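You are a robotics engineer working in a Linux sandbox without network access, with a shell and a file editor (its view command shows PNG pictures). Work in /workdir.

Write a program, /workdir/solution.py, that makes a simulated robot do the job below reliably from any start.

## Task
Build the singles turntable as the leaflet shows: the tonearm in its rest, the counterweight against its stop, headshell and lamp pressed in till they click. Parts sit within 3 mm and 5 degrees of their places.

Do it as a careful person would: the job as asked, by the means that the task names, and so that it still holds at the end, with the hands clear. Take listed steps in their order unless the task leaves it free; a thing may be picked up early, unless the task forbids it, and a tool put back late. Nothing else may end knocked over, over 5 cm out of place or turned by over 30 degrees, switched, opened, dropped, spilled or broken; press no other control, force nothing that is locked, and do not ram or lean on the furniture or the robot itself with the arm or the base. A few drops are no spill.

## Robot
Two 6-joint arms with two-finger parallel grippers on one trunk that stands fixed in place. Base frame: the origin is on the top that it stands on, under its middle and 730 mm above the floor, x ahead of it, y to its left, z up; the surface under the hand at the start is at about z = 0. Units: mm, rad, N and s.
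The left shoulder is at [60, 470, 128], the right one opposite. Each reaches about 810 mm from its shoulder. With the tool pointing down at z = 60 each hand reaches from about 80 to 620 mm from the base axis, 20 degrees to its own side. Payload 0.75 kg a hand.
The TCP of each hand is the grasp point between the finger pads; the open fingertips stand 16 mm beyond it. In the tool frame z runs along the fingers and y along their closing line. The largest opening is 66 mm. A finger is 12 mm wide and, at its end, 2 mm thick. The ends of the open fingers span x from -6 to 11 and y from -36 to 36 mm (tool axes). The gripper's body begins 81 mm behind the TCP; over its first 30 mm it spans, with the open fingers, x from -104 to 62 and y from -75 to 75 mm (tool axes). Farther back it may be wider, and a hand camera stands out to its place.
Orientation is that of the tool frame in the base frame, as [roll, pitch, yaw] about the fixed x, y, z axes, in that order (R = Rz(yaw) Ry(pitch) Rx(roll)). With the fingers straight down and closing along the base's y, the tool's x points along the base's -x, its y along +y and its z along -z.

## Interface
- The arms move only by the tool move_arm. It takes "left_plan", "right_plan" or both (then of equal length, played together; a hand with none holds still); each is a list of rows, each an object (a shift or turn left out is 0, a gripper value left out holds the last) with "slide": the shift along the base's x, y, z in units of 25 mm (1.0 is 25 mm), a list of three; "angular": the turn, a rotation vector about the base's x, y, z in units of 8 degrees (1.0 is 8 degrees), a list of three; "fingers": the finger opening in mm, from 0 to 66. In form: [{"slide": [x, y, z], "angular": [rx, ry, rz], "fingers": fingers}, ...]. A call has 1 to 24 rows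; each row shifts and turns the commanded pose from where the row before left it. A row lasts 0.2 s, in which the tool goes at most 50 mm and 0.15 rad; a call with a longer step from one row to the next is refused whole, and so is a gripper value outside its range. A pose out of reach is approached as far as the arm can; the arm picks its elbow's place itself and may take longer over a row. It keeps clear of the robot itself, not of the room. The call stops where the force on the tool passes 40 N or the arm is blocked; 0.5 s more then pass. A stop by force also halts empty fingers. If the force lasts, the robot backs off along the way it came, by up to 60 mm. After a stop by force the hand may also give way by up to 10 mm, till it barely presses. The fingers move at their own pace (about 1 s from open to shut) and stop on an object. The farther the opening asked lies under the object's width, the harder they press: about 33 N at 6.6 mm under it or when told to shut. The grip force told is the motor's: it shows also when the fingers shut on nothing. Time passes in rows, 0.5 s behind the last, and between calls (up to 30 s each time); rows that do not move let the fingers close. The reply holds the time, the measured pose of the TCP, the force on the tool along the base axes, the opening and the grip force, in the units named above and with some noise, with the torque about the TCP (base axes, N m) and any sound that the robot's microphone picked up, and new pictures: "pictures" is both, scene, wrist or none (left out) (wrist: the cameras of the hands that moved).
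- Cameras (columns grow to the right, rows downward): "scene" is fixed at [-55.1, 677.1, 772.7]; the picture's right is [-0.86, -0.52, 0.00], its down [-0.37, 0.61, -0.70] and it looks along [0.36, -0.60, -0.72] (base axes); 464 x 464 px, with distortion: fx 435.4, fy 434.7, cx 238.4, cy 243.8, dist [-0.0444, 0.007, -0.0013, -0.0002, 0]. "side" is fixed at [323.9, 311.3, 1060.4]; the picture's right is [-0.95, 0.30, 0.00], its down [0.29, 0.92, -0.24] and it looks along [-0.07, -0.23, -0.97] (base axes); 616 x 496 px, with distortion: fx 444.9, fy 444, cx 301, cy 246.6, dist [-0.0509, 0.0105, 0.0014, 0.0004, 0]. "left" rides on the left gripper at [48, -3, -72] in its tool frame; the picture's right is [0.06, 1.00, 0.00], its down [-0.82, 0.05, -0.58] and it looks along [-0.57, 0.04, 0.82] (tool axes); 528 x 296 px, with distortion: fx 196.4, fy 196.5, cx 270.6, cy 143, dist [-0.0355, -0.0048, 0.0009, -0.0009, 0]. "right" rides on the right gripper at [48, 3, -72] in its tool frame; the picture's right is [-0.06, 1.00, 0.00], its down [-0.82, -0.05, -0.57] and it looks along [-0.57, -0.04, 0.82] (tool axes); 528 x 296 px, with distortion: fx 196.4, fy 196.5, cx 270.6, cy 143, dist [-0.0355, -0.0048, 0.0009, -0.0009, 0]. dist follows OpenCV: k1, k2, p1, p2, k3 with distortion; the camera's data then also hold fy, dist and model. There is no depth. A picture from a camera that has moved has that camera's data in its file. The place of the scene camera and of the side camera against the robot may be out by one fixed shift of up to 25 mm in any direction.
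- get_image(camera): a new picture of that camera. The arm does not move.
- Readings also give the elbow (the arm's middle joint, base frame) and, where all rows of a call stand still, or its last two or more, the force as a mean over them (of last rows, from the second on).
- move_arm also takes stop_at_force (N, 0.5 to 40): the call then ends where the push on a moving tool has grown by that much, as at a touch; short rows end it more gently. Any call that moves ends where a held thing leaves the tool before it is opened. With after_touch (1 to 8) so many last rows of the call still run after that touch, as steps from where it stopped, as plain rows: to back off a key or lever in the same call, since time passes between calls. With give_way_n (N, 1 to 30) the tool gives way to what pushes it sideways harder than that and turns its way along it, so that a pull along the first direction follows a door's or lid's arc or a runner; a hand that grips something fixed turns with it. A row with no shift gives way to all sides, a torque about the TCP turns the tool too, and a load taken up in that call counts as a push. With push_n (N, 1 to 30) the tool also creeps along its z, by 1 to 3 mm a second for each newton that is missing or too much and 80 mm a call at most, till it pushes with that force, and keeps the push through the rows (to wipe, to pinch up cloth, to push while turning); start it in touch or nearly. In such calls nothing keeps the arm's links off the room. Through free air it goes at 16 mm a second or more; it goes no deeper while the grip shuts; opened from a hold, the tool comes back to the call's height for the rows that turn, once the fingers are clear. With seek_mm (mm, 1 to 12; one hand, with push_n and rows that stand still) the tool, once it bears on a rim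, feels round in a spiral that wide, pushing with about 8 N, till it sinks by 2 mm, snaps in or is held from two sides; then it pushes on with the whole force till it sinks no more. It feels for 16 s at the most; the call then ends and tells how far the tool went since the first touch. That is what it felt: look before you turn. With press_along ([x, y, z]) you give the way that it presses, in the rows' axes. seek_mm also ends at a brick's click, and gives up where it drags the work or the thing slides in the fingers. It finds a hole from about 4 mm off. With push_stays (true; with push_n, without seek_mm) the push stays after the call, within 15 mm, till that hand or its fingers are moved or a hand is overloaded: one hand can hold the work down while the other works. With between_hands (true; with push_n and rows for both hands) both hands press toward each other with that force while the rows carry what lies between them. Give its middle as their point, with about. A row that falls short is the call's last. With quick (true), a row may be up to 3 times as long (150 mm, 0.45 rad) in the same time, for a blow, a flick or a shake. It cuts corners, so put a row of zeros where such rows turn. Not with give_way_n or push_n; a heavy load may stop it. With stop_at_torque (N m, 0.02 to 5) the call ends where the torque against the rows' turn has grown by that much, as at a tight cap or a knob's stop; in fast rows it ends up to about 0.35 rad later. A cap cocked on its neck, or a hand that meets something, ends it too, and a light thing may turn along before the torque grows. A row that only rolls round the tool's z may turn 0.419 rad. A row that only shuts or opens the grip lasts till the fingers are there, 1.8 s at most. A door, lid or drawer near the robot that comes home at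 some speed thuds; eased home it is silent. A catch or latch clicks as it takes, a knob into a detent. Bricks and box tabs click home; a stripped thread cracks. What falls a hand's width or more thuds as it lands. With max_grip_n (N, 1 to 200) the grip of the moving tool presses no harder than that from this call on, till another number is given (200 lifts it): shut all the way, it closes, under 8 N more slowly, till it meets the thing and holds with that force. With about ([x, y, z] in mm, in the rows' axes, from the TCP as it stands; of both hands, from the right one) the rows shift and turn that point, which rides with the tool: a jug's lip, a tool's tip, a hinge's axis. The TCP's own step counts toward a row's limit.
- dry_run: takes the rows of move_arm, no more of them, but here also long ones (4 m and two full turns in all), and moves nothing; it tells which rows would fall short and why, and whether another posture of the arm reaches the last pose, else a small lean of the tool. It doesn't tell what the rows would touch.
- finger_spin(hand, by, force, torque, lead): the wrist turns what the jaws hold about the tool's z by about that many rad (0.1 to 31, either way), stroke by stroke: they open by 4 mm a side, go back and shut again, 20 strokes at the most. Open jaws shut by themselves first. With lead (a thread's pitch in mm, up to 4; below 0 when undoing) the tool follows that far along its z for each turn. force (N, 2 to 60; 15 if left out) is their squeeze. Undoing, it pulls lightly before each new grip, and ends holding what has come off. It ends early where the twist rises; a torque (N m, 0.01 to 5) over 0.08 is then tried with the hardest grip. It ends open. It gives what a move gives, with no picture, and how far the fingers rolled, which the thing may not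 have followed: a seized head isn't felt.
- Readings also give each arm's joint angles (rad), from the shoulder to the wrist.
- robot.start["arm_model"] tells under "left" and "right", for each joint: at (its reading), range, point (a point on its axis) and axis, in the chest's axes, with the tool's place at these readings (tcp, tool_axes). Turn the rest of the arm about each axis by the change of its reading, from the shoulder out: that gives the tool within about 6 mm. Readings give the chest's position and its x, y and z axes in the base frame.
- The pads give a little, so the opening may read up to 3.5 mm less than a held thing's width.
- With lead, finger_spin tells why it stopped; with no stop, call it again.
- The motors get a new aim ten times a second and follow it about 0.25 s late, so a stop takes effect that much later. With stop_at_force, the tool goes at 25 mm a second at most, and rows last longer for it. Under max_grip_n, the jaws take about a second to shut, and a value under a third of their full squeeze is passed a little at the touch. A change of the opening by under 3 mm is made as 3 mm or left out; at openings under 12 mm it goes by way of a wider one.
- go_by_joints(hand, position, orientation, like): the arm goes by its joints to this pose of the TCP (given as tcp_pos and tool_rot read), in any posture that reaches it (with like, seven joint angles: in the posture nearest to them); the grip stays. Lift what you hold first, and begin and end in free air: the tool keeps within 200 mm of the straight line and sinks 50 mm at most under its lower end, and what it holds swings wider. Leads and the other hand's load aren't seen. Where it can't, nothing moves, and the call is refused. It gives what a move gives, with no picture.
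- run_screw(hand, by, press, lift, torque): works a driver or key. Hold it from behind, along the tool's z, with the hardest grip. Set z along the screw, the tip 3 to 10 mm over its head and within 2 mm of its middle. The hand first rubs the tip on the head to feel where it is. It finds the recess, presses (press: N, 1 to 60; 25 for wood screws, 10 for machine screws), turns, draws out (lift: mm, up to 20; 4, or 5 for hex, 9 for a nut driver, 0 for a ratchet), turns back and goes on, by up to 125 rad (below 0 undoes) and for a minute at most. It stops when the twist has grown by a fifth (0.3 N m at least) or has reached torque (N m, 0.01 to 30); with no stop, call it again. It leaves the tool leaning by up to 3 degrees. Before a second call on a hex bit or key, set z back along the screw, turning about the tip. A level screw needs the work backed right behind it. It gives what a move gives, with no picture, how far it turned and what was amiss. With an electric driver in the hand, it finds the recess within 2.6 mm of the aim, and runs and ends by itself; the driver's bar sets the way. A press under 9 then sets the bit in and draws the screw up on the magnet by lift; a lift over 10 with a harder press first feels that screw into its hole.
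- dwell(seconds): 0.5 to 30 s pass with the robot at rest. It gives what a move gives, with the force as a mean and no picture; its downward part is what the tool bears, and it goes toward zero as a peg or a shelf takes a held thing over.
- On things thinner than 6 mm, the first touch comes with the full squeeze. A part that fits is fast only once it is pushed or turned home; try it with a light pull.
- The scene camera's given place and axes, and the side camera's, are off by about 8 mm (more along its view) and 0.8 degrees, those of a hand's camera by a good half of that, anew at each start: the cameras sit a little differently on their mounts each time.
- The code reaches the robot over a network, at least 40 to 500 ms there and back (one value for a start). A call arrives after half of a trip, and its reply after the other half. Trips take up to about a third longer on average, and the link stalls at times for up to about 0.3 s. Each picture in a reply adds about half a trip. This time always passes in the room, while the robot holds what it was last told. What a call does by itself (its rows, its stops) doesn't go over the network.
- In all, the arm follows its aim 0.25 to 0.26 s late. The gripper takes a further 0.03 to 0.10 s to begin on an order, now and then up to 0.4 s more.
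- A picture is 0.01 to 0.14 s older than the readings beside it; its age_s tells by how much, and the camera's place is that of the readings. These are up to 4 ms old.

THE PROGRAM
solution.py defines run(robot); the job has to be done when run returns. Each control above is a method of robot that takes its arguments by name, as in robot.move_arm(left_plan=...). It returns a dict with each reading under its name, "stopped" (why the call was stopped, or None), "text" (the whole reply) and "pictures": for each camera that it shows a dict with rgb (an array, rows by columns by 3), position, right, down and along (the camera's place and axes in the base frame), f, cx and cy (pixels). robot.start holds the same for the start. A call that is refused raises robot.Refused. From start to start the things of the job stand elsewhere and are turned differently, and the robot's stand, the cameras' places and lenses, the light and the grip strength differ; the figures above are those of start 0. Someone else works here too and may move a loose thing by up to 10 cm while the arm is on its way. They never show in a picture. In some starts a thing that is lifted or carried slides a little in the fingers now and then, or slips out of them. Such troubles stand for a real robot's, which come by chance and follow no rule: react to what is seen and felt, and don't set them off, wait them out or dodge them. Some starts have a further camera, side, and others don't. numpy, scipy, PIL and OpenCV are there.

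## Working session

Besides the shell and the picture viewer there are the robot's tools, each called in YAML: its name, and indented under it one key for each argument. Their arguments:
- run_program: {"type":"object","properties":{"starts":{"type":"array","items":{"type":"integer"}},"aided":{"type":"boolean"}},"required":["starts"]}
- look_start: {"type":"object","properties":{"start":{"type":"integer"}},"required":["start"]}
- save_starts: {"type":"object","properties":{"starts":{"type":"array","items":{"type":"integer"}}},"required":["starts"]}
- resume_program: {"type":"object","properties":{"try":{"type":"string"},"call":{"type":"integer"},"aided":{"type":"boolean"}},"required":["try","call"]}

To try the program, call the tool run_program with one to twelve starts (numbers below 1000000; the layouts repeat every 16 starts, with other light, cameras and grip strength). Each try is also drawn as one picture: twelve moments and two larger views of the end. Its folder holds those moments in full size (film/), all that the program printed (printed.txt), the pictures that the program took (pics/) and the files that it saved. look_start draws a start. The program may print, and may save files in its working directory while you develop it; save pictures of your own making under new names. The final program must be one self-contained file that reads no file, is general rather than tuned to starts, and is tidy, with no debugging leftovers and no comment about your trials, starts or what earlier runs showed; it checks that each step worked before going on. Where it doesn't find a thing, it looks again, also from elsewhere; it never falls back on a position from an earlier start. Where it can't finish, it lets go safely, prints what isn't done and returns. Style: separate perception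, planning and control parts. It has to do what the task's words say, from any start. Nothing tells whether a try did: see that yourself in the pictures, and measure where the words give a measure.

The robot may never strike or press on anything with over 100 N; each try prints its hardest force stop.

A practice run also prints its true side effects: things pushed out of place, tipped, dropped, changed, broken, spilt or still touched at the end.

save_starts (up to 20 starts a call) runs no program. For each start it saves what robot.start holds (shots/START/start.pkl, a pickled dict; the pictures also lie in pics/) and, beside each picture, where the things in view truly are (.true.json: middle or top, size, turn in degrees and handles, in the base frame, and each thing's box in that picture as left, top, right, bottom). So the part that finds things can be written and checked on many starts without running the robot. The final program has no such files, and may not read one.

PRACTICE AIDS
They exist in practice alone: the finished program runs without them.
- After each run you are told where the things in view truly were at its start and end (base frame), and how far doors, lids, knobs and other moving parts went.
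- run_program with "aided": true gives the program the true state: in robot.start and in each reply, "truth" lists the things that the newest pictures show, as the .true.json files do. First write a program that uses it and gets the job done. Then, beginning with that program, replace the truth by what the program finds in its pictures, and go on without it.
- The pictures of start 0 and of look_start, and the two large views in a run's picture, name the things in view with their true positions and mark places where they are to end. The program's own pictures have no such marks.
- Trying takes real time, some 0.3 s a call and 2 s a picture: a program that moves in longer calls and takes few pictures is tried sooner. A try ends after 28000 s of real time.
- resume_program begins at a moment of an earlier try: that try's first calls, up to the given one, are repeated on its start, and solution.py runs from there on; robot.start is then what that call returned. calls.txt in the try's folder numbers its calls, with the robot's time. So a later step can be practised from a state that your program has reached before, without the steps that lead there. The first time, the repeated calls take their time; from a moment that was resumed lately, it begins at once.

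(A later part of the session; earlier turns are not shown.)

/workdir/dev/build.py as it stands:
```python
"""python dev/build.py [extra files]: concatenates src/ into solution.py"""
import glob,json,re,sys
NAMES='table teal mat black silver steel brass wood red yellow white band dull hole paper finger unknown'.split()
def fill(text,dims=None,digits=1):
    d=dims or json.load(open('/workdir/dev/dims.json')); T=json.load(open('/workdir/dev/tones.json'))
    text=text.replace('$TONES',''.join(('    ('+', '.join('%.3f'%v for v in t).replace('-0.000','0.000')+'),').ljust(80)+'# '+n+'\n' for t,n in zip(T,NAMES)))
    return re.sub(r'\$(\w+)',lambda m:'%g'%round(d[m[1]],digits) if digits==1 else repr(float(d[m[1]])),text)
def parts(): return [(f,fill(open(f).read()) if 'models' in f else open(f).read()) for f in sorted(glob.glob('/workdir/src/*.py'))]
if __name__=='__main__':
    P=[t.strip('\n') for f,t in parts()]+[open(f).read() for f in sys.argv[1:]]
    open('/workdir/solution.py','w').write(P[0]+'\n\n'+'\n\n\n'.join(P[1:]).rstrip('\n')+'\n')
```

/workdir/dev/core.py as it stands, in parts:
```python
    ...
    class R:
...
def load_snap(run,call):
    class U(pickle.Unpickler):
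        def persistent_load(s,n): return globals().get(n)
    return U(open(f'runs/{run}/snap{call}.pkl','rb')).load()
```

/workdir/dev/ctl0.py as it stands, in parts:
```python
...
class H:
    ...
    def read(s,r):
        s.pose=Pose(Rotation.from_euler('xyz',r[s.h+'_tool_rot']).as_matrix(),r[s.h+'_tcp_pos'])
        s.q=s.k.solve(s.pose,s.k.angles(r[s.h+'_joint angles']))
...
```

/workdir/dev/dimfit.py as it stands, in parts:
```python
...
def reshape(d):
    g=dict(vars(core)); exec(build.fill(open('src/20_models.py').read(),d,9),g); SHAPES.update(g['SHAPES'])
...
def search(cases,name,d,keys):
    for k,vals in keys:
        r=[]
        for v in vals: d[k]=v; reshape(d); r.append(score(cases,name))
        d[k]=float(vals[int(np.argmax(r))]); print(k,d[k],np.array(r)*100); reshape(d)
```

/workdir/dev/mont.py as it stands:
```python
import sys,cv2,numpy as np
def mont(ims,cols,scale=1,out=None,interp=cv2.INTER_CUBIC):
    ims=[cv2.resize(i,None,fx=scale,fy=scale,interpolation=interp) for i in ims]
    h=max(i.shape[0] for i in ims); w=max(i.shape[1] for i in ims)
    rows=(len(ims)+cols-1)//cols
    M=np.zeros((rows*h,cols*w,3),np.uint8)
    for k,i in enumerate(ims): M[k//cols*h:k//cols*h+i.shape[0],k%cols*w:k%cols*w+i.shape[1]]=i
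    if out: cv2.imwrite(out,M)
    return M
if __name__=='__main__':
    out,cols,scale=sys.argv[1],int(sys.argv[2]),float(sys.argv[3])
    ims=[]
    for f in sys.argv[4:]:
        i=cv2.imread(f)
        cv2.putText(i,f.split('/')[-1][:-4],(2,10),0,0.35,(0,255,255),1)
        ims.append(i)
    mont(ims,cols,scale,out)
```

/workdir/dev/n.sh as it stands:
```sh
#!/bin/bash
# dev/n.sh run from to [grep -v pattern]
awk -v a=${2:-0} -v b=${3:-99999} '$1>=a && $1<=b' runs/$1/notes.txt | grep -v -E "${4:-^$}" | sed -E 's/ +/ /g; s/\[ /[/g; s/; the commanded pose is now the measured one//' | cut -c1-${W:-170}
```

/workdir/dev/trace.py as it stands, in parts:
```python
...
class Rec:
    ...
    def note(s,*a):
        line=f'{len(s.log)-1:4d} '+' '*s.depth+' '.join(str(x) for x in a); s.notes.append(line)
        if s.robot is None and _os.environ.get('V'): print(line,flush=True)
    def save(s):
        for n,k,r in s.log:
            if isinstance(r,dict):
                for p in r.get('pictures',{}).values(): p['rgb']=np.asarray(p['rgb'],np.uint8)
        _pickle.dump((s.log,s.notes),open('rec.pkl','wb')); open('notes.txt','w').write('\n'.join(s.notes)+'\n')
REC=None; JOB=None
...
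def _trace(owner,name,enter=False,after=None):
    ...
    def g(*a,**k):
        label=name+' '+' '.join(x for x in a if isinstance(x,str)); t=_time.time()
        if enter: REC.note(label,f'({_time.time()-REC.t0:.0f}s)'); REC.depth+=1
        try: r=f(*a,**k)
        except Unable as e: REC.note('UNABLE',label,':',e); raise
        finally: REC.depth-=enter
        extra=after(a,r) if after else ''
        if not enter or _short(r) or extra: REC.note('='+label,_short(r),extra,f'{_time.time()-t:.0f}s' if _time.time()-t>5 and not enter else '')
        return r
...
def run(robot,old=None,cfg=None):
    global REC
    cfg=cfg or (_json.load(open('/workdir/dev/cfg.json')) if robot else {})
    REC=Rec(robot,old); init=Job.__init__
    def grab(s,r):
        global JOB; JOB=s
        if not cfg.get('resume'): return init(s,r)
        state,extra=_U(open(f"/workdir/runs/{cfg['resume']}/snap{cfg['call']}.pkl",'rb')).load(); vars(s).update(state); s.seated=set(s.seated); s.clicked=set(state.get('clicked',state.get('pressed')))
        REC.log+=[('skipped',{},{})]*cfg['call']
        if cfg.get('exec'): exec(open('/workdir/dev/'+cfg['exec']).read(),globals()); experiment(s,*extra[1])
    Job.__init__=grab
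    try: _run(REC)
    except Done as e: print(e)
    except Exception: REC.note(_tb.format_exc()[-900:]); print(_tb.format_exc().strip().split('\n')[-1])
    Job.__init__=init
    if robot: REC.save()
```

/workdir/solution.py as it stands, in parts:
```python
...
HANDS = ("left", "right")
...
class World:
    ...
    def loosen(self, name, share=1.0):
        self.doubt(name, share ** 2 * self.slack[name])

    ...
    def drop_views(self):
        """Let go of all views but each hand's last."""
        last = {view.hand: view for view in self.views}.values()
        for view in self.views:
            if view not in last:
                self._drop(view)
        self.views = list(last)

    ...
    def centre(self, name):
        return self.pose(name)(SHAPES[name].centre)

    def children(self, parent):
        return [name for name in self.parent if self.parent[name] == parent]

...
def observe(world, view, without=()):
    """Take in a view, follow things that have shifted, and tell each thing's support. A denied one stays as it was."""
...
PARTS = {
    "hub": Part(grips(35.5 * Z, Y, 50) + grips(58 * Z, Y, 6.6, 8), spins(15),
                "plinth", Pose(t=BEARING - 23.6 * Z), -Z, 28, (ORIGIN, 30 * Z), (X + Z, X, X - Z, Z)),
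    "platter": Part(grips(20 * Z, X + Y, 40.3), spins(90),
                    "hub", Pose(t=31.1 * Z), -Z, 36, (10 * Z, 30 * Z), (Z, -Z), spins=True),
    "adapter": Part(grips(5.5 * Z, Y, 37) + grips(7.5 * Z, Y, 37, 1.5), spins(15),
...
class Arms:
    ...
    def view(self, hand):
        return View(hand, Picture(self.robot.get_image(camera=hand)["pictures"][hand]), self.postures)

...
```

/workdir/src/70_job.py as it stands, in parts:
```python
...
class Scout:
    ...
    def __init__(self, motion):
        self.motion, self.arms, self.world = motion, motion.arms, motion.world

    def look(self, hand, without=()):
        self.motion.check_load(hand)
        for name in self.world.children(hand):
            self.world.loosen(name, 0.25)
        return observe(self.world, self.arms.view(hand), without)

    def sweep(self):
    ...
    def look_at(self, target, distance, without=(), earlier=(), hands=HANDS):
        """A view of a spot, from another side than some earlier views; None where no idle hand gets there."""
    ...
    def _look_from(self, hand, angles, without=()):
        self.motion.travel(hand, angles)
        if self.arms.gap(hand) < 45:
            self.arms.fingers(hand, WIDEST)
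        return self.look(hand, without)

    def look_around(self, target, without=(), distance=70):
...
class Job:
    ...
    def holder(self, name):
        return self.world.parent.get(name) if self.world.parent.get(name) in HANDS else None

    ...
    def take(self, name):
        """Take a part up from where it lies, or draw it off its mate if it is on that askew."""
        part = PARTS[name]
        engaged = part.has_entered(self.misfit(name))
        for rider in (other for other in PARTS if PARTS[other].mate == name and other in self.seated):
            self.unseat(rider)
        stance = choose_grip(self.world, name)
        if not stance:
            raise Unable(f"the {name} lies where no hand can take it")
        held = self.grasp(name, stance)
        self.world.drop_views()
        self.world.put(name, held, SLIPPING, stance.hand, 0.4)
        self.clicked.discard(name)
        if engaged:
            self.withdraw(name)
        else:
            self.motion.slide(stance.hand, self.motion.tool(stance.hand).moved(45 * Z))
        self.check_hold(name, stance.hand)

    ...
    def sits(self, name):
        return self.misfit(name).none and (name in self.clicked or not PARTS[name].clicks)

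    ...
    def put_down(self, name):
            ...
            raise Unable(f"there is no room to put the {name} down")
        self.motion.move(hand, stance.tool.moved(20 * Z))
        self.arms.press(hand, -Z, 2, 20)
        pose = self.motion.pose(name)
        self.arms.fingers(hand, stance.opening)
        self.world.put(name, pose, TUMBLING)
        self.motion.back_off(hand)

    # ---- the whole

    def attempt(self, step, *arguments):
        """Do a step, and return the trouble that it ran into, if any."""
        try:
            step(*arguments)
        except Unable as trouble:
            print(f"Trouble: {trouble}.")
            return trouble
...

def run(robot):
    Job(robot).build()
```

View /workdir/runs/020_start2/film.png

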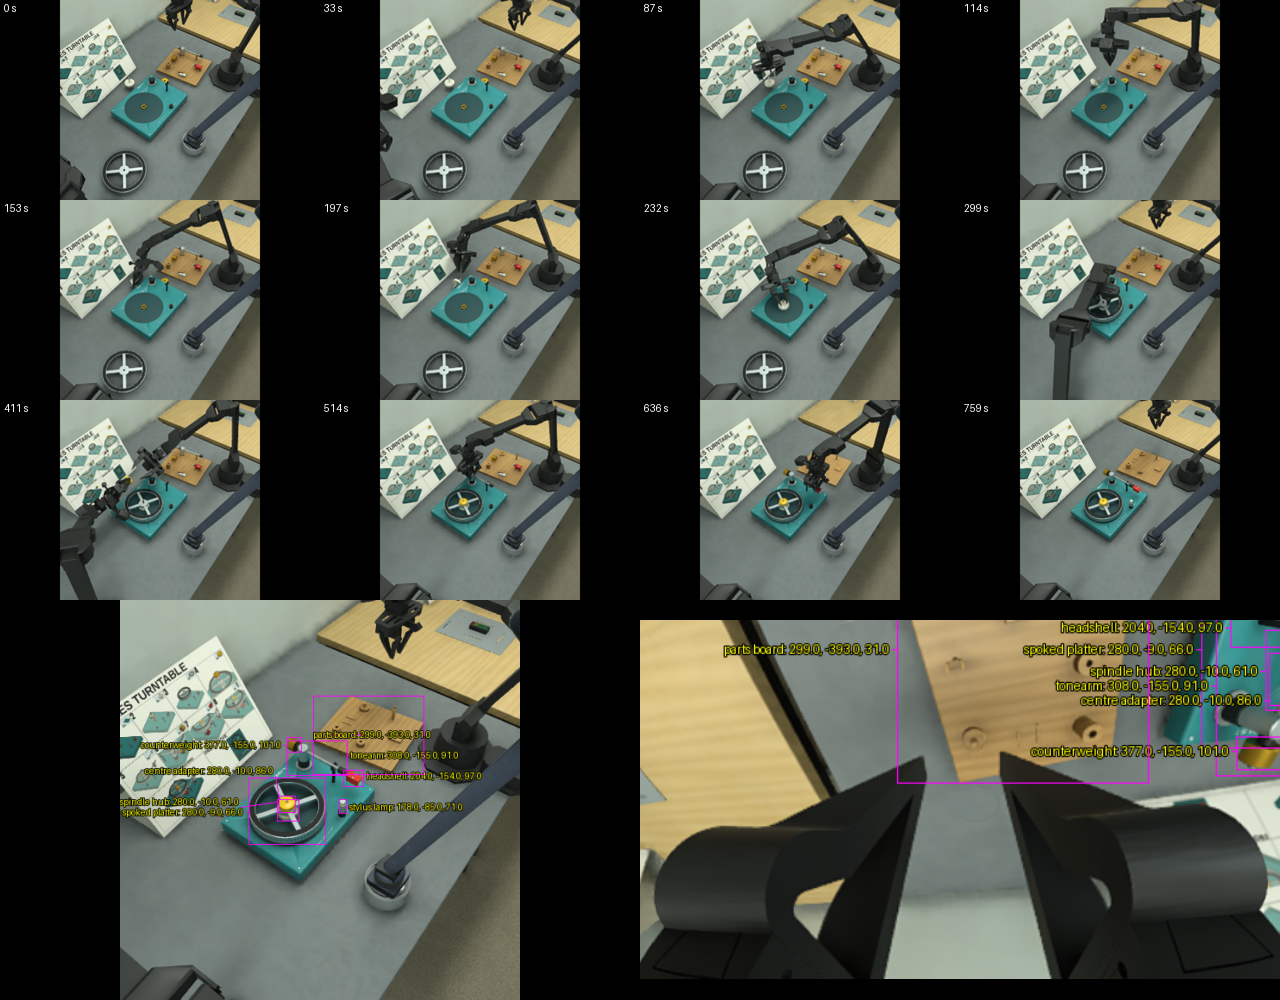

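```bash
cd /workdir && python - <<'E'
f='src/70_job.py'
s=open(f).read()
a=s.index('    # ---- the whole'); b=s.index('def run(robot)')
s=s[:a]+'''    def review(self, name):
        """Look at a seated part once more, and open its step again unless it plainly sits."""
        self.world.drop_views()
        self.world.loosen("plinth", 0.2)
        self.world.loosen(name)
        if self.scout.look_at(self.world.centre(name), 70) and (self.scout.support[name].weak or not self.sits(name)):
            self.seated.discard(name)

    # ---- the whole

    def attempt(self, step, *arguments):
        """Do a step, and return the trouble that it ran into, if any."""
        try:
            step(*arguments)
        except Exception as trouble:
            print(f"Trouble: {trouble}.")
            return trouble
        return None

    def recover(self, name, trouble):
        """Clear up after a failed try at a step."""
        self.failures[name] += self.TRIES // 2 if isinstance(trouble, Missing) else 1
        if self.holder(name):
            self.attempt(self.withdraw, name)
        if self.holder(name) and self.failures[name] % 3 == 0:
            self.attempt(self.put_down, name)
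        if PARTS[name].mate == "tonearm":
            self.attempt(self.review, "tonearm")

    def open_steps(self):
        return [name for name in PARTS if name not in self.seated]

    def assemble(self):
        """Do the open steps in their order, till none is left or one has failed too often."""
        while self.open_steps() and self.failures[self.open_steps()[0]] < self.TRIES:
            name = self.open_steps()[0]
            trouble = self.attempt(self.fit, name)
            if trouble:
                self.recover(name, trouble)
            else:
                self.seated.add(name)

    def build(self):
        if not self.world.parent:
            self.attempt(self.scout.survey)
        self.assemble()
        if not self.open_steps():
            for name in list(PARTS)[:0:-1]:
                self.attempt(self.review, name)
            self.assemble()
        for hand in HANDS:
            for name in self.world.children(hand):
                self.attempt(self.put_down, name)
            self.attempt(self.motion.go_home, hand)
        print("Not done: " + ", ".join(self.open_steps()) + "." if self.open_steps() else "The turntable is built.")


'''+s[b:]
s=s.replace('''        self.motion, self.arms, self.world = motion, motion.arms, motion.world

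    def look(self, hand, without=()):
''','''        self.motion, self.arms, self.world = motion, motion.arms, motion.world
        self.support = {}

    def look(self, hand, without=()):
        """Take in a picture from where a hand is, and tell each thing's support in it."""
''')
s=s.replace("        return observe(self.world, self.arms.view(hand), without)\n","        self.support = observe(self.world, self.arms.view(hand), without)\n        return self.support\n")
s=s.replace("        return self.look(hand, without)\n","        self.look(hand, without)\n")
s=s.replace('''        part = PARTS[name]
        if "plinth" not in self.world.parent or self.failures[name]:
''','''        part = PARTS[name]
        for other in PARTS:
            if other != name and self.holder(other):
                self.put_down(other)
        if "plinth" not in self.world.parent or self.failures[name]:
''')
open(f,'w').write(s)
f='dev/trace.py'
s=open(f).read()
s=s.replace("        finally: REC.depth-=enter\n","        except Exception:\n            if name in ('fit','review','put_down','withdraw','survey'): REC.note('CRASH',_tb.format_exc()[-700:].replace('\\n',' / '))\n            raise\n        finally: REC.depth-=enter\n")
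s=s.replace("        except Unable as e: REC.note('UNABLE',label,':',e); raise\n","        except Unable as e:\n            if not hasattr(e,'noted'): e.noted=1; REC.note('UNABLE',label,':',e)\n            raise\n")
s=s.replace("    if robot: REC.save()","    if robot: REC.note('END',f'{_time.time()-REC.t0:.0f}s'); REC.save()")
open(f,'w').write(s)
E
echo "_trace(Job,'review',True,lambda a,r:str(a[1] in JOB.seated))" >> dev/hooks.py
echo '{}' > dev/cfg.json; python dev/build.py dev/trace.py; cp solution.py dev/sol_021.py
```

```text
(no output)
```

run_program:
  starts: [0,1,3,5,7,9,10,11,14,15]
  aided: true

```text
start 0: the program ran to its end; ended at 1270 s after 507 calls; force stops 0; side effects: none; picture: runs/021_start0/film.png
truly, at the start (base frame, mm): spoked platter middle [340.0, 432.0, 12.0], turned 85.0 degrees; spindle hub middle [498.0, -244.0, 39.0], turned -92.0 degrees; tonearm middle [376.0, -308.0, 45.0], turned -78.0 degrees; centre adapter middle [159.0, -10.0, 8.0], turned 97.0 degrees; counterweight middle [413.0, -229.0, 32.0], turned -78.0 degrees; headshell middle [274.0, -259.0, 35.0], turned -78.0 degrees; stylus lamp middle [320.0, -232.0, 24.0], turned 74.0 degrees; turntable plinth middle [325.0, 100.0, 54.0], turned -90.0 degrees; parts board middle [343.0, -238.0, 31.0], turned -78.0 degrees; turntable leaflet middle [599.0, 159.0, 133.0], turned -96.0 degrees
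truly, at the end (base frame, mm): spoked platter middle [330.0, 139.0, 66.0], turned 45.0 degrees; spindle hub middle [330.0, 140.0, 61.0], turned -45.0 degrees; tonearm middle [358.0, -5.0, 93.0], turned -90.0 degrees; centre adapter middle [330.0, 140.0, 86.0], turned 127.0 degrees; counterweight middle [429.0, -5.0, 100.0], turned 90.0 degrees; headshell middle [274.0, -259.0, 35.0], turned -78.0 degrees; stylus lamp middle [320.0, -232.0, 24.0], turned 17.0 degrees; parts board middle [343.0, -239.0, 31.0], turned -78.0 degrees; turntable plinth middle [325.0, 100.0, 54.0], turned -90.0 degrees
Trouble: the weight does not seem to sit right.
Trouble: the tonearm does not seem to sit right.
Trouble: the tonearm does not seem to sit right.
Trouble: the tonearm does not seem to sit right.
Trouble: the tonearm does not seem to sit right.
Trouble: the tonearm does not seem to sit right.
Trouble: the tonearm does not seem to sit right.
Trouble: the tonearm does not seem to sit right.
Trouble: the tonearm does not seem to sit right.
Not done: tonearm, weight, headshell, lamp.

start 1: the program ran to its end; ended at 1161 s after 373 calls; force stops 0; side effects: none; picture: runs/021_start1/film.png
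truly, at the start (base frame, mm): spoked platter middle [294.0, 387.0, 12.0], turned -83.0 degrees; spindle hub middle [89.0, -98.0, 39.0], turned 179.0 degrees; tonearm middle [243.0, -280.0, 45.0], turned -90.0 degrees; centre adapter middle [237.0, -346.0, 8.0], turned -163.0 degrees; counterweight middle [295.0, -211.0, 32.0], turned -90.0 degrees; headshell middle [154.0, -210.0, 35.0], turned -90.0 degrees; stylus lamp middle [206.0, -124.0, 24.0], turned -90.0 degrees; turntable plinth middle [225.0, 100.0, 54.0], turned -90.0 degrees; parts board middle [225.0, -205.0, 31.0], turned -90.0 degrees; turntable leaflet middle [537.0, 23.0, 133.0], turned -83.0 degrees
truly, at the end (base frame, mm): spoked platter middle [229.0, 140.0, 66.0], turned -150.0 degrees; spindle hub middle [230.0, 140.0, 61.0], turned -105.0 degrees; tonearm middle [258.0, -5.0, 91.0], turned -90.0 degrees; centre adapter middle [230.0, 140.0, 86.0], turned -147.0 degrees; counterweight middle [327.0, -5.0, 101.0], turned -90.0 degrees; headshell middle [154.0, -4.0, 97.0], turned -90.0 degrees; stylus lamp middle [207.0, -125.0, 23.0], turned -71.0 degrees; parts board middle [225.0, -205.0, 31.0], turned -90.0 degrees; turntable plinth middle [225.0, 100.0, 54.0], turned -90.0 degrees
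Trouble: the weight does not seem to sit right.
Trouble: the lamp lies where no hand can take it.
Trouble: the lamp lies where no hand can take it.
Trouble: the lamp lies where no hand can take it.
Trouble: the lamp lies where no hand can take it.
Trouble: the lamp lies where no hand can take it.
Trouble: the lamp lies where no hand can take it.
Trouble: the lamp lies where no hand can take it.
Trouble: the lamp lies where no hand can take it.
Not done: lamp.

start 3: the program ran to its end; ended at 998 s after 412 calls; force stops 0; side effects: none; picture: runs/021_start3/film.png
truly, at the start (base frame, mm): spoked platter middle [247.0, 395.0, 12.0], turned -104.0 degrees; spindle hub middle [495.0, 38.0, 39.0], turned -77.0 degrees; tonearm middle [333.0, -307.0, 45.0], turned -86.0 degrees; centre adapter middle [482.0, -122.0, 8.0], turned -91.0 degrees; counterweight middle [381.0, -234.0, 32.0], turned -86.0 degrees; headshell middle [240.0, -243.0, 35.0], turned -86.0 degrees; stylus lamp middle [270.0, -79.0, 8.0], turned -171.0 degrees; turntable plinth middle [325.0, 100.0, 54.0], turned -90.0 degrees; parts board middle [311.0, -233.0, 31.0], turned -86.0 degrees; turntable leaflet middle [664.0, 54.0, 133.0], turned -92.0 degrees
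truly, at the end (base frame, mm): spoked platter middle [330.0, 140.0, 66.0], turned -136.0 degrees; spindle hub middle [330.0, 140.0, 61.0], turned 160.0 degrees; tonearm middle [290.0, 402.0, 19.0], turned -120.0 degrees; centre adapter middle [330.0, 140.0, 86.0], turned -59.0 degrees; counterweight middle [381.0, -234.0, 32.0], turned -86.0 degrees; headshell middle [240.0, -243.0, 35.0], turned -86.0 degrees; stylus lamp middle [270.0, -79.0, 8.0], turned -171.0 degrees; parts board middle [311.0, -233.0, 31.0], turned -86.0 degrees; turntable plinth middle [325.0, 100.0, 54.0], turned -90.0 degrees
Trouble: the hub has slipped out of the fingers.
Trouble: the hub has slipped out of the fingers.
Trouble: the adapter cannot be seated as it is held.
Trouble: the tonearm has slipped out of the fingers.
Trouble: a pose is out of reach.
Trouble: a pose is out of reach.
Trouble: the tonearm cannot be seated as it is held.
Trouble: the tonearm cannot be seated as it is held.
Trouble: the tonearm cannot be seated as it is held.
Not done: tonearm, weight, headshell, lamp.

start 5: the program ran to its end; ended at 1058 s after 388 calls; force stops 0; side effects: none; picture: runs/021_start5/film.png
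truly, at the start (base frame, mm): spoked platter middle [289.0, 458.0, 12.0], turned -6.0 degrees; spindle hub middle [164.0, -204.0, 39.0], turned -75.0 degrees; tonearm middle [428.0, -312.0, 45.0], turned -79.0 degrees; centre adapter middle [282.0, -331.0, 18.0], turned -10.0 degrees; counterweight middle [466.0, -234.0, 32.0], turned -79.0 degrees; headshell middle [327.0, -259.0, 35.0], turned -79.0 degrees; stylus lamp middle [352.0, -196.0, 24.0], turned 23.0 degrees; turntable plinth middle [325.0, 100.0, 54.0], turned -90.0 degrees; parts board middle [397.0, -241.0, 31.0], turned -79.0 degrees; turntable leaflet middle [605.0, 133.0, 133.0], turned -95.0 degrees
truly, at the end (base frame, mm): spoked platter middle [330.0, 140.0, 66.0], turned -45.0 degrees; spindle hub middle [330.0, 140.0, 61.0], turned 164.0 degrees; tonearm middle [428.0, -312.0, 45.0], turned -79.0 degrees; centre adapter middle [217.0, -280.0, 8.0], turned 15.0 degrees; counterweight middle [466.0, -234.0, 32.0], turned -79.0 degrees; headshell middle [327.0, -259.0, 35.0], turned -79.0 degrees; stylus lamp middle [354.0, -196.0, 24.0], turned 20.0 degrees; parts board middle [397.0, -241.0, 31.0], turned -79.0 degrees; turntable plinth middle [325.0, 100.0, 54.0], turned -90.0 degrees
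Trouble: the platter does not seem to sit right.
Trouble: the adapter is no longer where it was.
Trouble: the adapter cannot be seated as it is held.
Trouble: the adapter cannot be seated as it is held.
Trouble: the adapter cannot be seated as it is held.
Trouble: the adapter cannot be seated as it is held.
Not done: adapter, tonearm, weight, headshell, lamp.

start 7: the program ran to its end; ended at 945 s after 399 calls; force stops 0; side effects: none; picture: runs/021_start7/film.png
truly, at the start (base frame, mm): spoked platter middle [240.0, 385.0, 12.0], turned 81.0 degrees; spindle hub middle [112.0, -300.0, 39.0], turned 65.0 degrees; tonearm middle [302.0, -349.0, 45.0], turned -77.0 degrees; centre adapter middle [391.0, -233.0, 17.0], turned 174.0 degrees; counterweight middle [338.0, -269.0, 32.0], turned -77.0 degrees; headshell middle [200.0, -301.0, 35.0], turned -77.0 degrees; stylus lamp middle [209.0, -175.0, 21.0], turned 106.0 degrees; turntable plinth middle [275.0, 50.0, 54.0], turned -90.0 degrees; turntable leaflet middle [544.0, 35.0, 133.0], turned -86.0 degrees; parts board middle [268.0, -280.0, 31.0], turned -77.0 degrees
truly, at the end (base frame, mm): spoked platter middle [281.0, 90.0, 66.0], turned 15.0 degrees; spindle hub middle [280.0, 90.0, 61.0], turned -139.0 degrees; tonearm middle [307.0, -55.0, 91.0], turned -90.0 degrees; centre adapter middle [280.0, 90.0, 86.0], turned -75.0 degrees; counterweight middle [376.0, -55.0, 101.0], turned -90.0 degrees; headshell middle [203.0, -56.0, 97.0], turned -90.0 degrees; stylus lamp middle [178.0, 15.0, 71.0], turned 95.0 degrees; parts board middle [268.0, -280.0, 31.0], turned -77.0 degrees
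Trouble: the hub has slipped out of the fingers.
Trouble: the headshell does not seem to sit right.
Trouble: the lamp does not seem to sit right.
The turntable is built.

start 9: the program ran to its end; ended at 247 s after 82 calls; force stops 0; side effects: sd hub is still touched; picture: runs/021_start9/film.png
truly, at the start (base frame, mm): spoked platter middle [238.0, 302.0, 12.0], turned 58.0 degrees; spindle hub middle [402.0, -424.0, 39.0], turned -104.0 degrees; tonearm middle [278.0, -386.0, 45.0], turned -106.0 degrees; centre adapter middle [418.0, -308.0, 17.0], turned -22.0 degrees; counterweight middle [347.0, -334.0, 32.0], turned -106.0 degrees; headshell middle [211.0, -295.0, 35.0], turned -106.0 degrees; stylus lamp middle [311.0, -168.0, 7.0], turned -47.0 degrees; turntable plinth middle [275.0, 0.0, 54.0], turned -90.0 degrees; parts board middle [281.0, -309.0, 31.0], turned -106.0 degrees; turntable leaflet middle [585.0, 59.0, 133.0], turned -92.0 degrees
truly, at the end (base frame, mm): spoked platter middle [238.0, 302.0, 12.0], turned 58.0 degrees; spindle hub middle [282.0, -471.0, 215.0], turned 62.0 degrees; tonearm middle [278.0, -386.0, 45.0], turned -106.0 degrees; centre adapter middle [418.0, -308.0, 17.0], turned -22.0 degrees; counterweight middle [347.0, -334.0, 32.0], turned -106.0 degrees; headshell middle [211.0, -295.0, 35.0], turned -106.0 degrees; stylus lamp middle [311.0, -168.0, 7.0], turned -47.0 degrees; parts board middle [281.0, -309.0, 31.0], turned -106.0 degrees
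Trouble: the hub does not lie in the fingers as it should.
Trouble: the hub does not lie in the fingers as it should.
Trouble: the hub does not lie in the fingers as it should.
Trouble: there is no room to put the hub down.
Trouble: the hub does not lie in the fingers as it should.
Trouble: there is no room to put the hub down.
Not done: hub, platter, adapter, tonearm, weight, headshell, lamp.

start 10: the program ran to its end; ended at 585 s after 207 calls; force stops 0; side effects: none; picture: runs/021_start10/film.png
truly, at the start (base frame, mm): spoked platter middle [330.0, 376.0, 12.0], turned 8.0 degrees; spindle hub middle [364.0, -175.0, 36.0], turned -68.0 degrees; tonearm middle [267.0, -314.0, 45.0], turned -90.0 degrees; centre adapter middle [69.0, -117.0, 8.0], turned -46.0 degrees; counterweight middle [319.0, -245.0, 32.0], turned -90.0 degrees; headshell middle [177.0, -244.0, 35.0], turned -90.0 degrees; stylus lamp middle [214.0, -169.0, 23.0], turned -11.0 degrees; turntable plinth middle [225.0, 100.0, 54.0], turned -90.0 degrees; turntable leaflet middle [557.0, 130.0, 133.0], turned -87.0 degrees; parts board middle [249.0, -239.0, 31.0], turned -90.0 degrees
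truly, at the end (base frame, mm): spoked platter middle [285.0, 405.0, 12.0], turned -15.0 degrees; spindle hub middle [230.0, 140.0, 61.0], turned -162.0 degrees; tonearm middle [267.0, -314.0, 45.0], turned -90.0 degrees; centre adapter middle [69.0, -117.0, 8.0], turned -46.0 degrees; counterweight middle [319.0, -245.0, 32.0], turned -90.0 degrees; headshell middle [177.0, -244.0, 35.0], turned -90.0 degrees; stylus lamp middle [214.0, -169.0, 23.0], turned -11.0 degrees; parts board middle [249.0, -239.0, 31.0], turned -90.0 degrees; turntable plinth middle [225.0, 100.0, 54.0], turned -90.0 degrees
Trouble: the platter does not seem to sit right.
Trouble: no clear way for the arm.
Trouble: no clear way for the arm.
Trouble: no clear way for the arm.
Trouble: no clear way for the arm.
Trouble: no clear way for the arm.
Trouble: no clear way for the arm.
Trouble: no clear way for the arm.
Not done: platter, adapter, tonearm, weight, headshell, lamp.

start 11: the program ran to its end; ended at 625 s after 210 calls; force stops 0; side effects: none; picture: runs/021_start11/film.png
truly, at the start (base frame, mm): spoked platter middle [290.0, 367.0, 12.0], turned 145.0 degrees; spindle hub middle [59.0, -223.0, 39.0], turned 5.0 degrees; tonearm middle [286.0, -391.0, 45.0], turned -81.0 degrees; centre adapter middle [394.0, -120.0, 8.0], turned 165.0 degrees; counterweight middle [328.0, -315.0, 32.0], turned -81.0 degrees; headshell middle [188.0, -335.0, 35.0], turned -81.0 degrees; stylus lamp middle [274.0, -193.0, 7.0], turned 98.0 degrees; turntable plinth middle [225.0, 0.0, 54.0], turned -90.0 degrees; parts board middle [258.0, -319.0, 31.0], turned -81.0 degrees; turntable leaflet middle [555.0, -81.0, 133.0], turned -92.0 degrees
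truly, at the end (base frame, mm): spoked platter middle [287.0, 281.0, 12.0], turned 135.0 degrees; spindle hub middle [230.0, 40.0, 61.0], turned -6.0 degrees; tonearm middle [286.0, -391.0, 45.0], turned -81.0 degrees; centre adapter middle [394.0, -120.0, 8.0], turned 165.0 degrees; counterweight middle [328.0, -315.0, 32.0], turned -81.0 degrees; headshell middle [188.0, -335.0, 35.0], turned -81.0 degrees; stylus lamp middle [274.0, -193.0, 7.0], turned 98.0 degrees; parts board middle [258.0, -319.0, 31.0], turned -81.0 degrees
Trouble: the platter does not seem to sit right.
Trouble: no clear way for the arm.
Trouble: no clear way for the arm.
Trouble: no clear way for the arm.
Trouble: no clear way for the arm.
Trouble: no clear way for the arm.
Trouble: no clear way for the arm.
Trouble: no clear way for the arm.
Not done: platter, adapter, tonearm, weight, headshell, lamp.

start 14: the program ran to its end; ended at 2310 s after 996 calls; force stops 0; side effects: none; picture: runs/021_start14/film.png
truly, at the start (base frame, mm): spoked platter middle [339.0, 394.0, 12.0], turned -47.0 degrees; spindle hub middle [510.0, -81.0, 25.0], turned 108.0 degrees; tonearm middle [428.0, -276.0, 45.0], turned -70.0 degrees; centre adapter middle [401.0, -343.0, 8.0], turned 102.0 degrees; counterweight middle [454.0, -193.0, 32.0], turned -70.0 degrees; headshell middle [321.0, -240.0, 35.0], turned -70.0 degrees; stylus lamp middle [358.0, -125.0, 24.0], turned -46.0 degrees; turntable plinth middle [325.0, 100.0, 54.0], turned -90.0 degrees; parts board middle [386.0, -211.0, 31.0], turned -70.0 degrees; turntable leaflet middle [670.0, 112.0, 133.0], turned -89.0 degrees
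truly, at the end (base frame, mm): spoked platter middle [330.0, 140.0, 66.0], turned -58.0 degrees; spindle hub middle [330.0, 140.0, 61.0], turned -119.0 degrees; tonearm middle [358.0, -5.0, 93.0], turned -90.0 degrees; centre adapter middle [330.0, 140.0, 86.0], turned 45.0 degrees; counterweight middle [427.0, -5.0, 100.0], turned -95.0 degrees; headshell middle [321.0, -240.0, 35.0], turned -70.0 degrees; stylus lamp middle [356.0, -123.0, 24.0], turned 139.0 degrees; parts board middle [386.0, -211.0, 31.0], turned -70.0 degrees; turntable plinth middle [325.0, 100.0, 54.0], turned -90.0 degrees
Trouble: the platter does not seem to sit right.
Trouble: the platter does not seem to sit right.
Trouble: the platter has slipped out of the fingers.
Trouble: the platter does not seem to sit right.
Trouble: the platter does not seem to sit right.
Trouble: the platter does not seem to sit right.
Trouble: the platter does not seem to sit right.
Trouble: the weight does not seem to sit right.
Trouble: the tonearm does not seem to sit right.
Trouble: the tonearm does not seem to sit right.
Trouble: the tonearm has not gone onto its seat.
Trouble: the weight has slipped out of the fingers.
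Trouble: the weight does not seem to sit right.
Trouble: the tonearm does not seem to sit right.
Trouble: the tonearm does not seem to sit right.
Trouble: the tonearm does not seem to sit right.
Trouble: the tonearm does not seem to sit right.
Trouble: the tonearm does not seem to sit right.
Not done: tonearm, weight, headshell, lamp.

start 15: the program ran to its end; ended at 837 s after 332 calls; force stops 0; side effects: none; picture: runs/021_start15/film.png
truly, at the start (base frame, mm): spoked platter middle [283.0, 293.0, 12.0], turned 164.0 degrees; spindle hub middle [329.0, -243.0, 41.0], turned -152.0 degrees; tonearm middle [364.0, -416.0, 45.0], turned -77.0 degrees; centre adapter middle [440.0, -224.0, 16.0], turned -149.0 degrees; counterweight middle [400.0, -337.0, 32.0], turned -77.0 degrees; headshell middle [262.0, -368.0, 35.0], turned -77.0 degrees; stylus lamp middle [216.0, -240.0, 7.0], turned -49.0 degrees; parts board middle [330.0, -347.0, 31.0], turned -77.0 degrees
truly, at the end (base frame, mm): spoked platter middle [280.0, 40.0, 66.0], turned 119.0 degrees; spindle hub middle [280.0, 40.0, 61.0], turned 75.0 degrees; tonearm middle [307.0, -105.0, 91.0], turned -90.0 degrees; centre adapter middle [280.0, 41.0, 86.0], turned -107.0 degrees; counterweight middle [376.0, -105.0, 101.0], turned -90.0 degrees; headshell middle [203.0, -104.0, 97.0], turned -90.0 degrees; stylus lamp middle [178.0, -35.0, 71.0], turned 96.0 degrees; parts board middle [330.0, -347.0, 31.0], turned -77.0 degrees
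Trouble: the platter does not seem to sit right.
Trouble: the adapter does not seem to sit right.
Trouble: the lamp does not seem to sit right.
The turntable is built.
```

```bash
cd /workdir; for s in 5 10 11 14 15; do echo "== $s"; awk '/fit platter/{n++} n==1' runs/021_start$s/notes.txt | grep -A12 "=present platter" | grep -v "=track" | sed -E 's/ +/ /g; s/\[ /[/g; s/\| held.*gap [0-9.]+ //' | cut -c1-190; done; grep -h END runs/021_*/notes.txt | tr '\n' ' '
```

```text
== 5
 75 =present platter aside 0.9 short 38.3 tilt 0.2 
 75 insert platter (416s)
 77 =press left 4N aside 1.1 short -1.0 tilt 0.3 gap 39.7 8s
 78 =look left plin69/120 hub63/58 plat62/497 | platter at [327.2 140.1 66.2] tilt 1.0 true-est [3.8 -0.1 -0.2] tilt 1 yaw -45.0 
 79 =push left 7N off [0.4 -0.4 -0.1] [-0.2 -0.1 0. ] F[2.3, -3.2, 6.3] aside 1.2 short -3.2 tilt 0.7 
 80 =insert platter aside 1.2 short -3.1 tilt 0.7 
 80 release platter (429s)
 83 =look left plin76/136 boar77/27 leaf81/13 hub60/47 plat73/311 
 83 =release platter aside 0.5 short -2.1 tilt 0.4 
 83 =sits platter False aside 0.5 short -2.1 tilt 0.4 platter at [326.5 140.4 66.9] tilt 0.6 true-est [3.5 -0.4 -0.9] tilt 0 yaw -45.0 
== 10
 78 =present platter aside 0.4 short 36.7 tilt 0.4 
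 78 insert platter (421s)
 80 =press left 4N aside 0.2 short 2.2 tilt 0.5 gap 39.6 7s
 81 =look left plin68/127 boar82/15 hub68/54 plat62/530 | platter at [235.8 137.8 69.2] tilt 0.9 true-est [-5.8 1.2 0.8] tilt 0 yaw -60.0 
 82 =push left 7N off [-1. 1.4 -0.9] [0.1 0. 0.2] F[-1.2, 2.2, -2.4] aside 0.2 short -1.1 tilt 0.5 
 83 =insert platter aside 0.4 short -1.2 tilt 0.6 
 83 release platter (431s)
 86 =look left plin76/133 boar77/32 tone60/24 weig77/15 adap72/8 hub66/50 plat72/326 
 86 =release platter aside 0.3 short -2.8 tilt 0.2 
 86 =sits platter False aside 0.3 short -2.8 tilt 0.2 platter at [235.2 139.3 66.1] tilt 0.6 true-est [-5.2 1.7 -0.1] tilt 0 yaw -60.0 
== 11
 80 =present platter aside 0.4 short 35.4 tilt 0.5 
 80 insert platter (434s)
 82 =press left 4N aside 0.5 short -0.7 tilt 0.8 gap 39.8 7s
 83 =look left plin68/140 boar79/21 adap76/20 hub71/68 plat63/478 | platter at [231.9 39.7 65.6] tilt 1.0 true-est [-1.9 -0.7 0.4] tilt 1 yaw 120.0 
 84 =push left 7N off [-0.7 1.5 0.6] [-0.1 -0.2 -0.1] F[-3.6, 9.2, -0.9] aside 1.0 short -2.4 tilt 1.5 
 85 =insert platter aside 1.1 short -2.5 tilt 1.5 
 85 release platter (447s)
 88 =look left plin76/135 boar81/44 tone73/39 weig77/13 leaf72/10 adap71/28 lamp64/8 hub73/50 plat68/317 
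 88 =release platter aside 0.3 short -2.2 tilt 0.3 
 88 =sits platter False aside 0.3 short -2.2 tilt 0.3 platter at [231.7 40.5 66.1] tilt 0.1 true-est [-1.7 -0.5 -0.1] tilt 0 yaw 120.0 
== 14
 97 =present platter aside 0.6 short 35.6 tilt 0.4 
 97 insert platter (450s)
 99 =press left 4N aside 0.7 short -0.4 tilt 0.3 gap 39.6 8s
 100 =look left plin63/128 boar71/11 lamp72/17 hub58/67 plat61/523 | platter at [330.9 141.3 65.7] tilt 0.6 true-est [0.1 -2.3 0.3] tilt 1 yaw -59.0 
 101 =push left 7N off [0.2 0.8 0.1] [-0.2 -0.2 0.1] F[-0.6, 1.0, 2.5] aside 0.3 short -2.2 tilt 0.2 
 102 =insert platter aside 0.3 short -2.2 tilt 0.2 
 102 release platter (463s)
 105 =look left plin74/143 boar80/44 tone73/41 weig79/20 head70/19 adap65/10 lamp70/43 hub69/50 plat70/349 
 105 =release platter aside 0.2 short -2.1 tilt 0.2 
 105 =sits platter False aside 0.2 short -2.1 tilt 0.2 platter at [330.6 141.5 66.1] tilt 0.3 true-est [0.4 -1.5 -0.1] tilt 0 yaw -60.0 
== 15
 73 =present platter aside 0.2 short 36.8 tilt 0.3 
 73 insert platter (417s)
 75 =press left 4N aside 0.8 short -1.4 tilt 0.5 gap 39.4 7s
 76 =look left plin68/141 adap72/17 hub67/58 plat62/524 | platter at [282.7 38.6 65.8] tilt 0.8 true-est [-2.7 1.4 0.2] tilt 1 yaw 120.0 
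 77 =push left 7N off [-0.7 0.3 -0.1] [0.3 0.1 -0.2] F[1.1, -2.0, 5.7] aside 0.9 short -3.4 tilt 0.7 
 78 =insert platter aside 0.9 short -3.4 tilt 0.7 
 78 release platter (431s)
 81 =look left plin77/134 boar73/46 tone65/31 weig77/14 leaf83/10 adap69/21 hub73/49 plat71/324 
 81 =release platter aside 0.2 short -2.7 tilt 0.1 
 81 =sits platter False aside 0.2 short -2.7 tilt 0.1 platter at [282.4 38.9 66.3] tilt 0.1 true-est [-2.4 1.1 -0.3] tilt 0 yaw 120.0 
 507 END 1576s  373 END 1632s  207 END 812s  210 END 852s  996 END 2378s  332 END 1079s  412 END 1187s  388 END 1332s  399 END 1125s   82 END 478s 
```

```bash
cd /workdir && cat > dev/c1.py <<'E'
from core import *
import re
np.set_printoptions(precision=1)
def nominal(n): p=PARTS[n]; return p.seat if p.mate=='plinth' else nominal(p.mate)@p.seat
out={n:[] for n in PARTS}
for run in sorted(glob.glob('runs/'+sys.argv[1]+'_*')):
    run=run[5:]; calls=sorted(int(re.findall(r'\d+',f)[-1]) for f in glob.glob(f'runs/{run}/snap*.pkl')); seen=set()
    for c in calls:
        S,ex=load_snap(run,c); W=S['world']
        for n in S['seated']:
            key=(n,len(S['seated']))
            if key in seen or W.parent.get(n)!='plinth' or len(S['seated'])-list(PARTS).index(n) not in ((2,3) if n!='tonearm' else (1,2,3)): continue
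            seen.add(key); P=W.mean[n]; N=nominal(n); ax=P.R[:,2]*np.sign(P.R[:,2]@N.R[:,2])
            out[n].append(np.r_[P.t-N.t,np.degrees(np.cross(N.R[:,2],ax)),len(S['seated'])])
for n,v in out.items():
    v=np.array(v).reshape(-1,7)
    for k in np.unique(v[:,6]): w=v[v[:,6]==k,:6]; print(n,int(k),len(w),'med',np.median(w,0),'sd',w.std(0))
E
export OMP_NUM_THREADS=1 OPENBLAS_NUM_THREADS=1; python dev/c1.py 021; grep -h "=sits" runs/021_*/notes.txt | awk '$6<5' | sed -E 's/ +/ /g; s/\[ /[/g' | awk '{print $3,$4,$6,$8,$10}' | sort | awk '{a[$1]=a[$1]" "($2=="True"?"":"!")$3"/"$4"/"$5} END{for(k in a) print k,a[k]}' | cut -c1-500; python - <<'E'
import json,glob
T={}
for f in glob.glob('/workdir/shots/0/pics/*.true.json'):
    for t in json.load(open(f))['things']: T[t['name']]=(t['size'],t.get('foot_top_z'))
print(T)
E
```

```text
hub 2 7 med [0.5 0.5 2.3 0.1 0.5 0. ] sd [0.5 0.1 0.7 0.4 0.5 0. ]
hub 3 6 med [ 0.3  0.2  2.7  0.  -0.   0. ] sd [0.2 0.2 0.7 0.5 0.3 0. ]
platter 3 6 med [0.1 0.1 0.8 0.1 0.2 0. ] sd [0.3 0.4 0.4 0.4 0.2 0. ]
platter 4 5 med [ 0.2 -0.2  0.9  0.3  0.2  0. ] sd [0.2 0.3 0.4 0.3 0.1 0. ]
adapter 4 5 med [ 0.4 -0.2  2.6  0.3 -0.   0. ] sd [0.2 0.5 0.6 0.5 0.2 0. ]
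adapter 5 3 med [ 0.2 -0.3  2.1  0.3 -0.   0. ] sd [0.1 0.4 0.7 0.5 0.3 0. ]
tonearm 4 5 med [-0.2  0.1  1.3 -0.1 -0.   0. ] sd [0.1 0.2 0.4 0.1 0.1 0. ]
tonearm 5 3 med [-0.4 -0.1  2.7  0.3 -0.8  0. ] sd [0.3 0.1 1.1 0.2 0.6 0. ]
tonearm 6 3 med [-0.4 -0.3  0.9 -0.7  1.2  0. ] sd [0.3 0.1 0.3 0.1 0.7 0. ]
weight 6 3 med [ 0.6 -0.4  1.7  0.  -0.4 -0.2] sd [0.1 0.  0.8 0.  0.5 0. ]
platter  !0.1/-2.1/0.5 !0.2/-2.1/0.2 !0.2/-2.7/0.1 !0.3/-2.2/0.3 !0.3/-2.8/0.2 !0.3/-3.0/0.4 !0.4/-2.1/0.3 !0.4/-2.5/0.2 !0.4/-2.8/0.2 !0.5/-2.1/0.4 !0.5/-2.1/0.4 !0.5/-2.2/0.7 !0.5/-2.6/0.4 !0.6/-2.2/0.1 !0.7/-2.0/0.4 !0.7/-2.5/0.5 !0.8/-2.0/0.2 !0.9/-2.1/0.3 !1.0/-2.1/0.4 0.2/-1.9/0.2 0.4/-1.1/0.4 0.4/-1.5/0.3 0.4/-2.0/0.1 0.5/-2.0/0.2 0.6/-1.4/0.5 0.6/-1.9/0.4 0.8/-0.2/0.9 0.8/-1.9/0.6
headshell  !1.2/2.4/0.7 0.2/0.1/0.2 0.2/0.8/0.4 0.2/0.9/1.0 0.5/0.4/0.6 0.5/2.0/0.3
weight  !0.1/2.7/0.2 !0.4/3.2/0.9 !0.6/2.2/0.2 !0.6/3.1/0.7 0.4/0.2/0.4 0.4/1.3/0.0 0.4/1.3/0.2 0.6/1.8/0.8 0.7/0.1/0.9
tonearm  !0.2/2.1/0.3 !0.2/2.1/0.3 !0.2/2.1/0.4 !0.2/2.2/0.3 !0.2/2.2/0.3 !0.2/2.3/0.4 !0.2/2.4/0.4 !0.2/2.4/0.5 !0.2/2.6/0.4 !0.4/2.2/0.6 !0.5/2.1/0.4 !0.5/2.4/0.5 !0.6/2.2/0.4 !0.6/3.5/1.7 !0.7/2.1/0.3 !0.7/3.4/1.6 !0.8/2.2/0.4 !0.8/2.6/1.8 !0.8/2.8/1.9 !0.8/2.8/2.2 !0.8/3.0/2.2 !0.8/3.2/2.3 !0.9/2.4/2.0 !0.9/3.0/2.2 !0.9/3.1/2.2 !1.0/2.8/2.6 !1.0/3.0/2.2 !1.1/2.6/2.2 !1.1/2.8/2.1 !1.1/3.0/2.2 !1.1/3.0/2.7 !1.1/3.1/2.5 !1.2/2.6/2.4 !1.2/2.6/2.5 !1.2/2.8/2.9 !1.8/3.1/2.8 0.2/1.4/0.2 0.2/1.9/0.1
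hub  0.2/0.5/0.3 0.2/0.9/0.2 0.2/1.3/0.1 0.2/1.3/0.3 0.3/1.0/0.1 0.3/1.0/0.4 0.3/1.2/0.4 0.3/1.5/0.2 0.5/1.2/0.3
adapter  0.1/-0.3/0.1 0.1/-0.8/0.2 0.3/-0.3/0.9 0.3/-0.8/0.2 0.4/-0.5/0.3 0.4/-1.4/0.4 0.5/-0.4/1.0 0.5/-0.5/1.5
lamp  !0.2/1.9/0.5 !0.3/2.5/0.5 !0.7/2.5/0.7 !0.8/-8.5/0.4 !0.8/3.4/0.5 !0.9/-6.7/0.6 0.5/0.8/1.2 0.6/1.3/0.9 1.1/1.8/1.3 1.2/1.9/0.9
{'spoked platter': ([175.0, 175.0, 24.0], [0.0, 24.0]), 'spindle hub': ([50.0, 50.0, 78.0], [0.0, 78.0]), 'tonearm': ([26.0, 39.0, 175.0], [26.0, 65.0]), 'centre adapter': ([37.0, 37.0, 15.0], [0.0, 15.0]), 'counterweight': ([32.0, 32.0, 22.0], [15.0, 49.0]), 'headshell': ([19.0, 22.0, 55.0], [24.0, 46.0]), 'stylus lamp': ([15.0, 15.0, 47.0], [16.0, 31.0]), 'turntable plinth': ([300.0, 236.0, 107.0], [0.0, 107.0]), 'parts board': ([220.0, 240.0, 61.0], [0.0, 61.0]), 'turntable leaflet': ([420.0, 193.0, 265.0], [0.0, 265.0])}
```

```bash
cd /workdir && cat > dev/m.sh <<'E'
#!/bin/bash
# dev/m.sh run from to [keep-supports regex] [grep -v]: compact notes
dev/n.sh $1 $2 $3 "=track [a-z]+ *$|${5:-^$}" | cat >/dev/null
awk -v a=${2:-0} -v b=${3:-99999} '$1>=a && $1<=b' runs/$1/notes.txt | grep -v -E "=track [a-z]+ *$|${5:-^$}" | python -c "
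import sys,re
keep='${4:-zzz}'
for l in sys.stdin:
    l=re.sub(r'\b(plin|boar|plat|tone|weig|hub|adap|leaf|head|lamp)(\d+)/\d+!? ?',lambda m:m[0] if re.search(keep,m[1]) or '!' in m[0] else '',l)
    l=re.sub(r' +',' ',l).replace('[ ','[').replace('true-est','t-e').replace(' tilt ',' t'); l=re.sub(r' \(\d+s\)| yaw \S+| [a-z]+ at ',' ',l)
    print(l.rstrip()[:${W:-170}])
"
E
chmod +x dev/m.sh; a=$(grep -m1 "fit lamp" runs/021_start7/notes.txt | awk '{print $1}'); dev/m.sh 021_start7 $a 400 lamp "review|sight" | head -60
```

```text
 261 =look right
 261 =locate headshell [208.2 -53.7 98.1] t0.7 t-e [-5.2 -2.3 -1.1] t90
 261 =sits headshell True aside 0.5 short 0.4 t0.6 [208.2 -53.7 98.1] t0.7 t-e [-5.2 -2.3 -1.1] t90
 261 fit lamp
 261 locate lamp
 264 =look right
 266 =look right
 268 =look right
 270 =look right boar17/41! leaf8/17! plat18/21! 6s
 272 =look right
 274 =look right
 276 =look right
 278 =look right
 280 =track board [274.6 -276. 0.2]
 280 =look right
 282 =look right
 284 =look right
 286 =look right
 288 =look right
 290 =look right
 292 =look right
 294 =look right
 296 =look right
 296 =locate lamp [215.6 -171.7 21. ] t131.3 t-e [-6.6 -3.3 0. ] t130
 296 =sits lamp False aside 209.9 short -27.1 t131.3 [215.6 -171.7 21. ] t131.3 t-e [-6.6 -3.3 0. ] t130
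 296 take lamp
 296 =choose_grip lamp <right w14 d8 lean1 op32 c2.7> 9s
 296 grasp lamp
 299 =look right lamp63/68
 301 =look right lamp62/85
 302 =home_in right 0.96
 303 =grasp lamp [14.4 0. -3.6] gap 13.3
 305 =look right lamp61/95 | held [16.2 0.1 -4.5] ax [-45. -0.2 35.5] gap 13.3 | [215.9 -173.9 67.1] t129.9 t-e [-5.9 -1.1 -2.1] t130
 305 =take lamp [215.9 -173.9 67.1] t129.9 t-e [-5.9 -1.1 -2.1] t130
 305 hand_over lamp
 307 =look right lamp53/100 | held [16.7 0.1 -5.4] ax [-44.7 -0.4 35.9] gap 13.3 | [341.9 21.4 205.9] t75.1 t-e [-4.9 -0.4 -1.9] t75
 307 grasp lamp
 311 =look left lamp76/60
 313 =look left lamp78/80
 316 =home_in left 0.90
 317 =grasp lamp [14.3 0. 47.7] gap 13.3
 320 =look left lamp71/98 | held [13.8 -0.1 49.8] ax [-20.3 -0.2 -53.6] gap 13.3 | [345.5 25.6 208.5] t74.4 t-e [-5.5 -4.6 -2.5] t75
 320 =hand_over lamp [345.5 25.6 208.5] t74.4 t-e [-5.5 -4.6 -2.5] t75
 320 =make_ready lamp <left w14 d13 lean21 op32 c0.9> 23s
 320 present lamp
 325 =look left lamp64/102 | held [13.8 -0.2 50.6] ax [-21. 0.1 -53.3] gap 13.3 | [184.2 17.1 97.1] t1.2 t-e [-6.2 -3.1 -1.1] t1
 325 look_across lamp
 329 =look right lamp60/50
 331 =look_across lamp [183.8 14.3 97.5] t1.6 t-e [-5.8 -2.3 -0.5] t1
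 333 =look left lamp66/99 | held [13.5 -0.1 51. ] ax [-20.9 0.1 -53.3] gap 13.3 | [185.1 18.4 90.9] t2.5 t-e [-6.1 -3.4 -0.9] t2
 337 =home_in left 1.08 6s
 337 =present lamp aside 1.0 short 11.9 t0.1
 337 insert lamp
 339 =press left 4N aside 1.5 short 10.0 t0.8 gap 13.3
 340 >> row 1 (left hand): it sank and bears again, or is held from two sides the left tool went since the first touch: [0.1, -0.1, -8.0]
 341 =seek left 8N aside 6.2 short 2.0 t2.7 gap 13.3 6s
 342 =look left lamp63/90 | held [16.1 -0.2 50.4] ax [-25.6 0.5 -51.3] gap 13.3 | [185.1 13.6 71.7] t2.6 t-e [-7.1 -0.6 0.3] t6
 343 =push left 6N off [-0.1 0. 0. ] [0. 0. 0.1] F[0.0, -1.5, 4.4] aside 4.4 short 1.2 t2.6
 344 =push left 9N off [-0.1 0.2 -0.2] [0.1 -0.1 0.1] F[1.4, -6.1, 8.9] aside 4.3 short 1.0 t2.6
 345 =push left 12N off [-0.5 0.4 -0.2] [0.2 -0. 0.2] F[1.4, -4.0, 11.1] aside 3.9 short 0.8 t2.7
```

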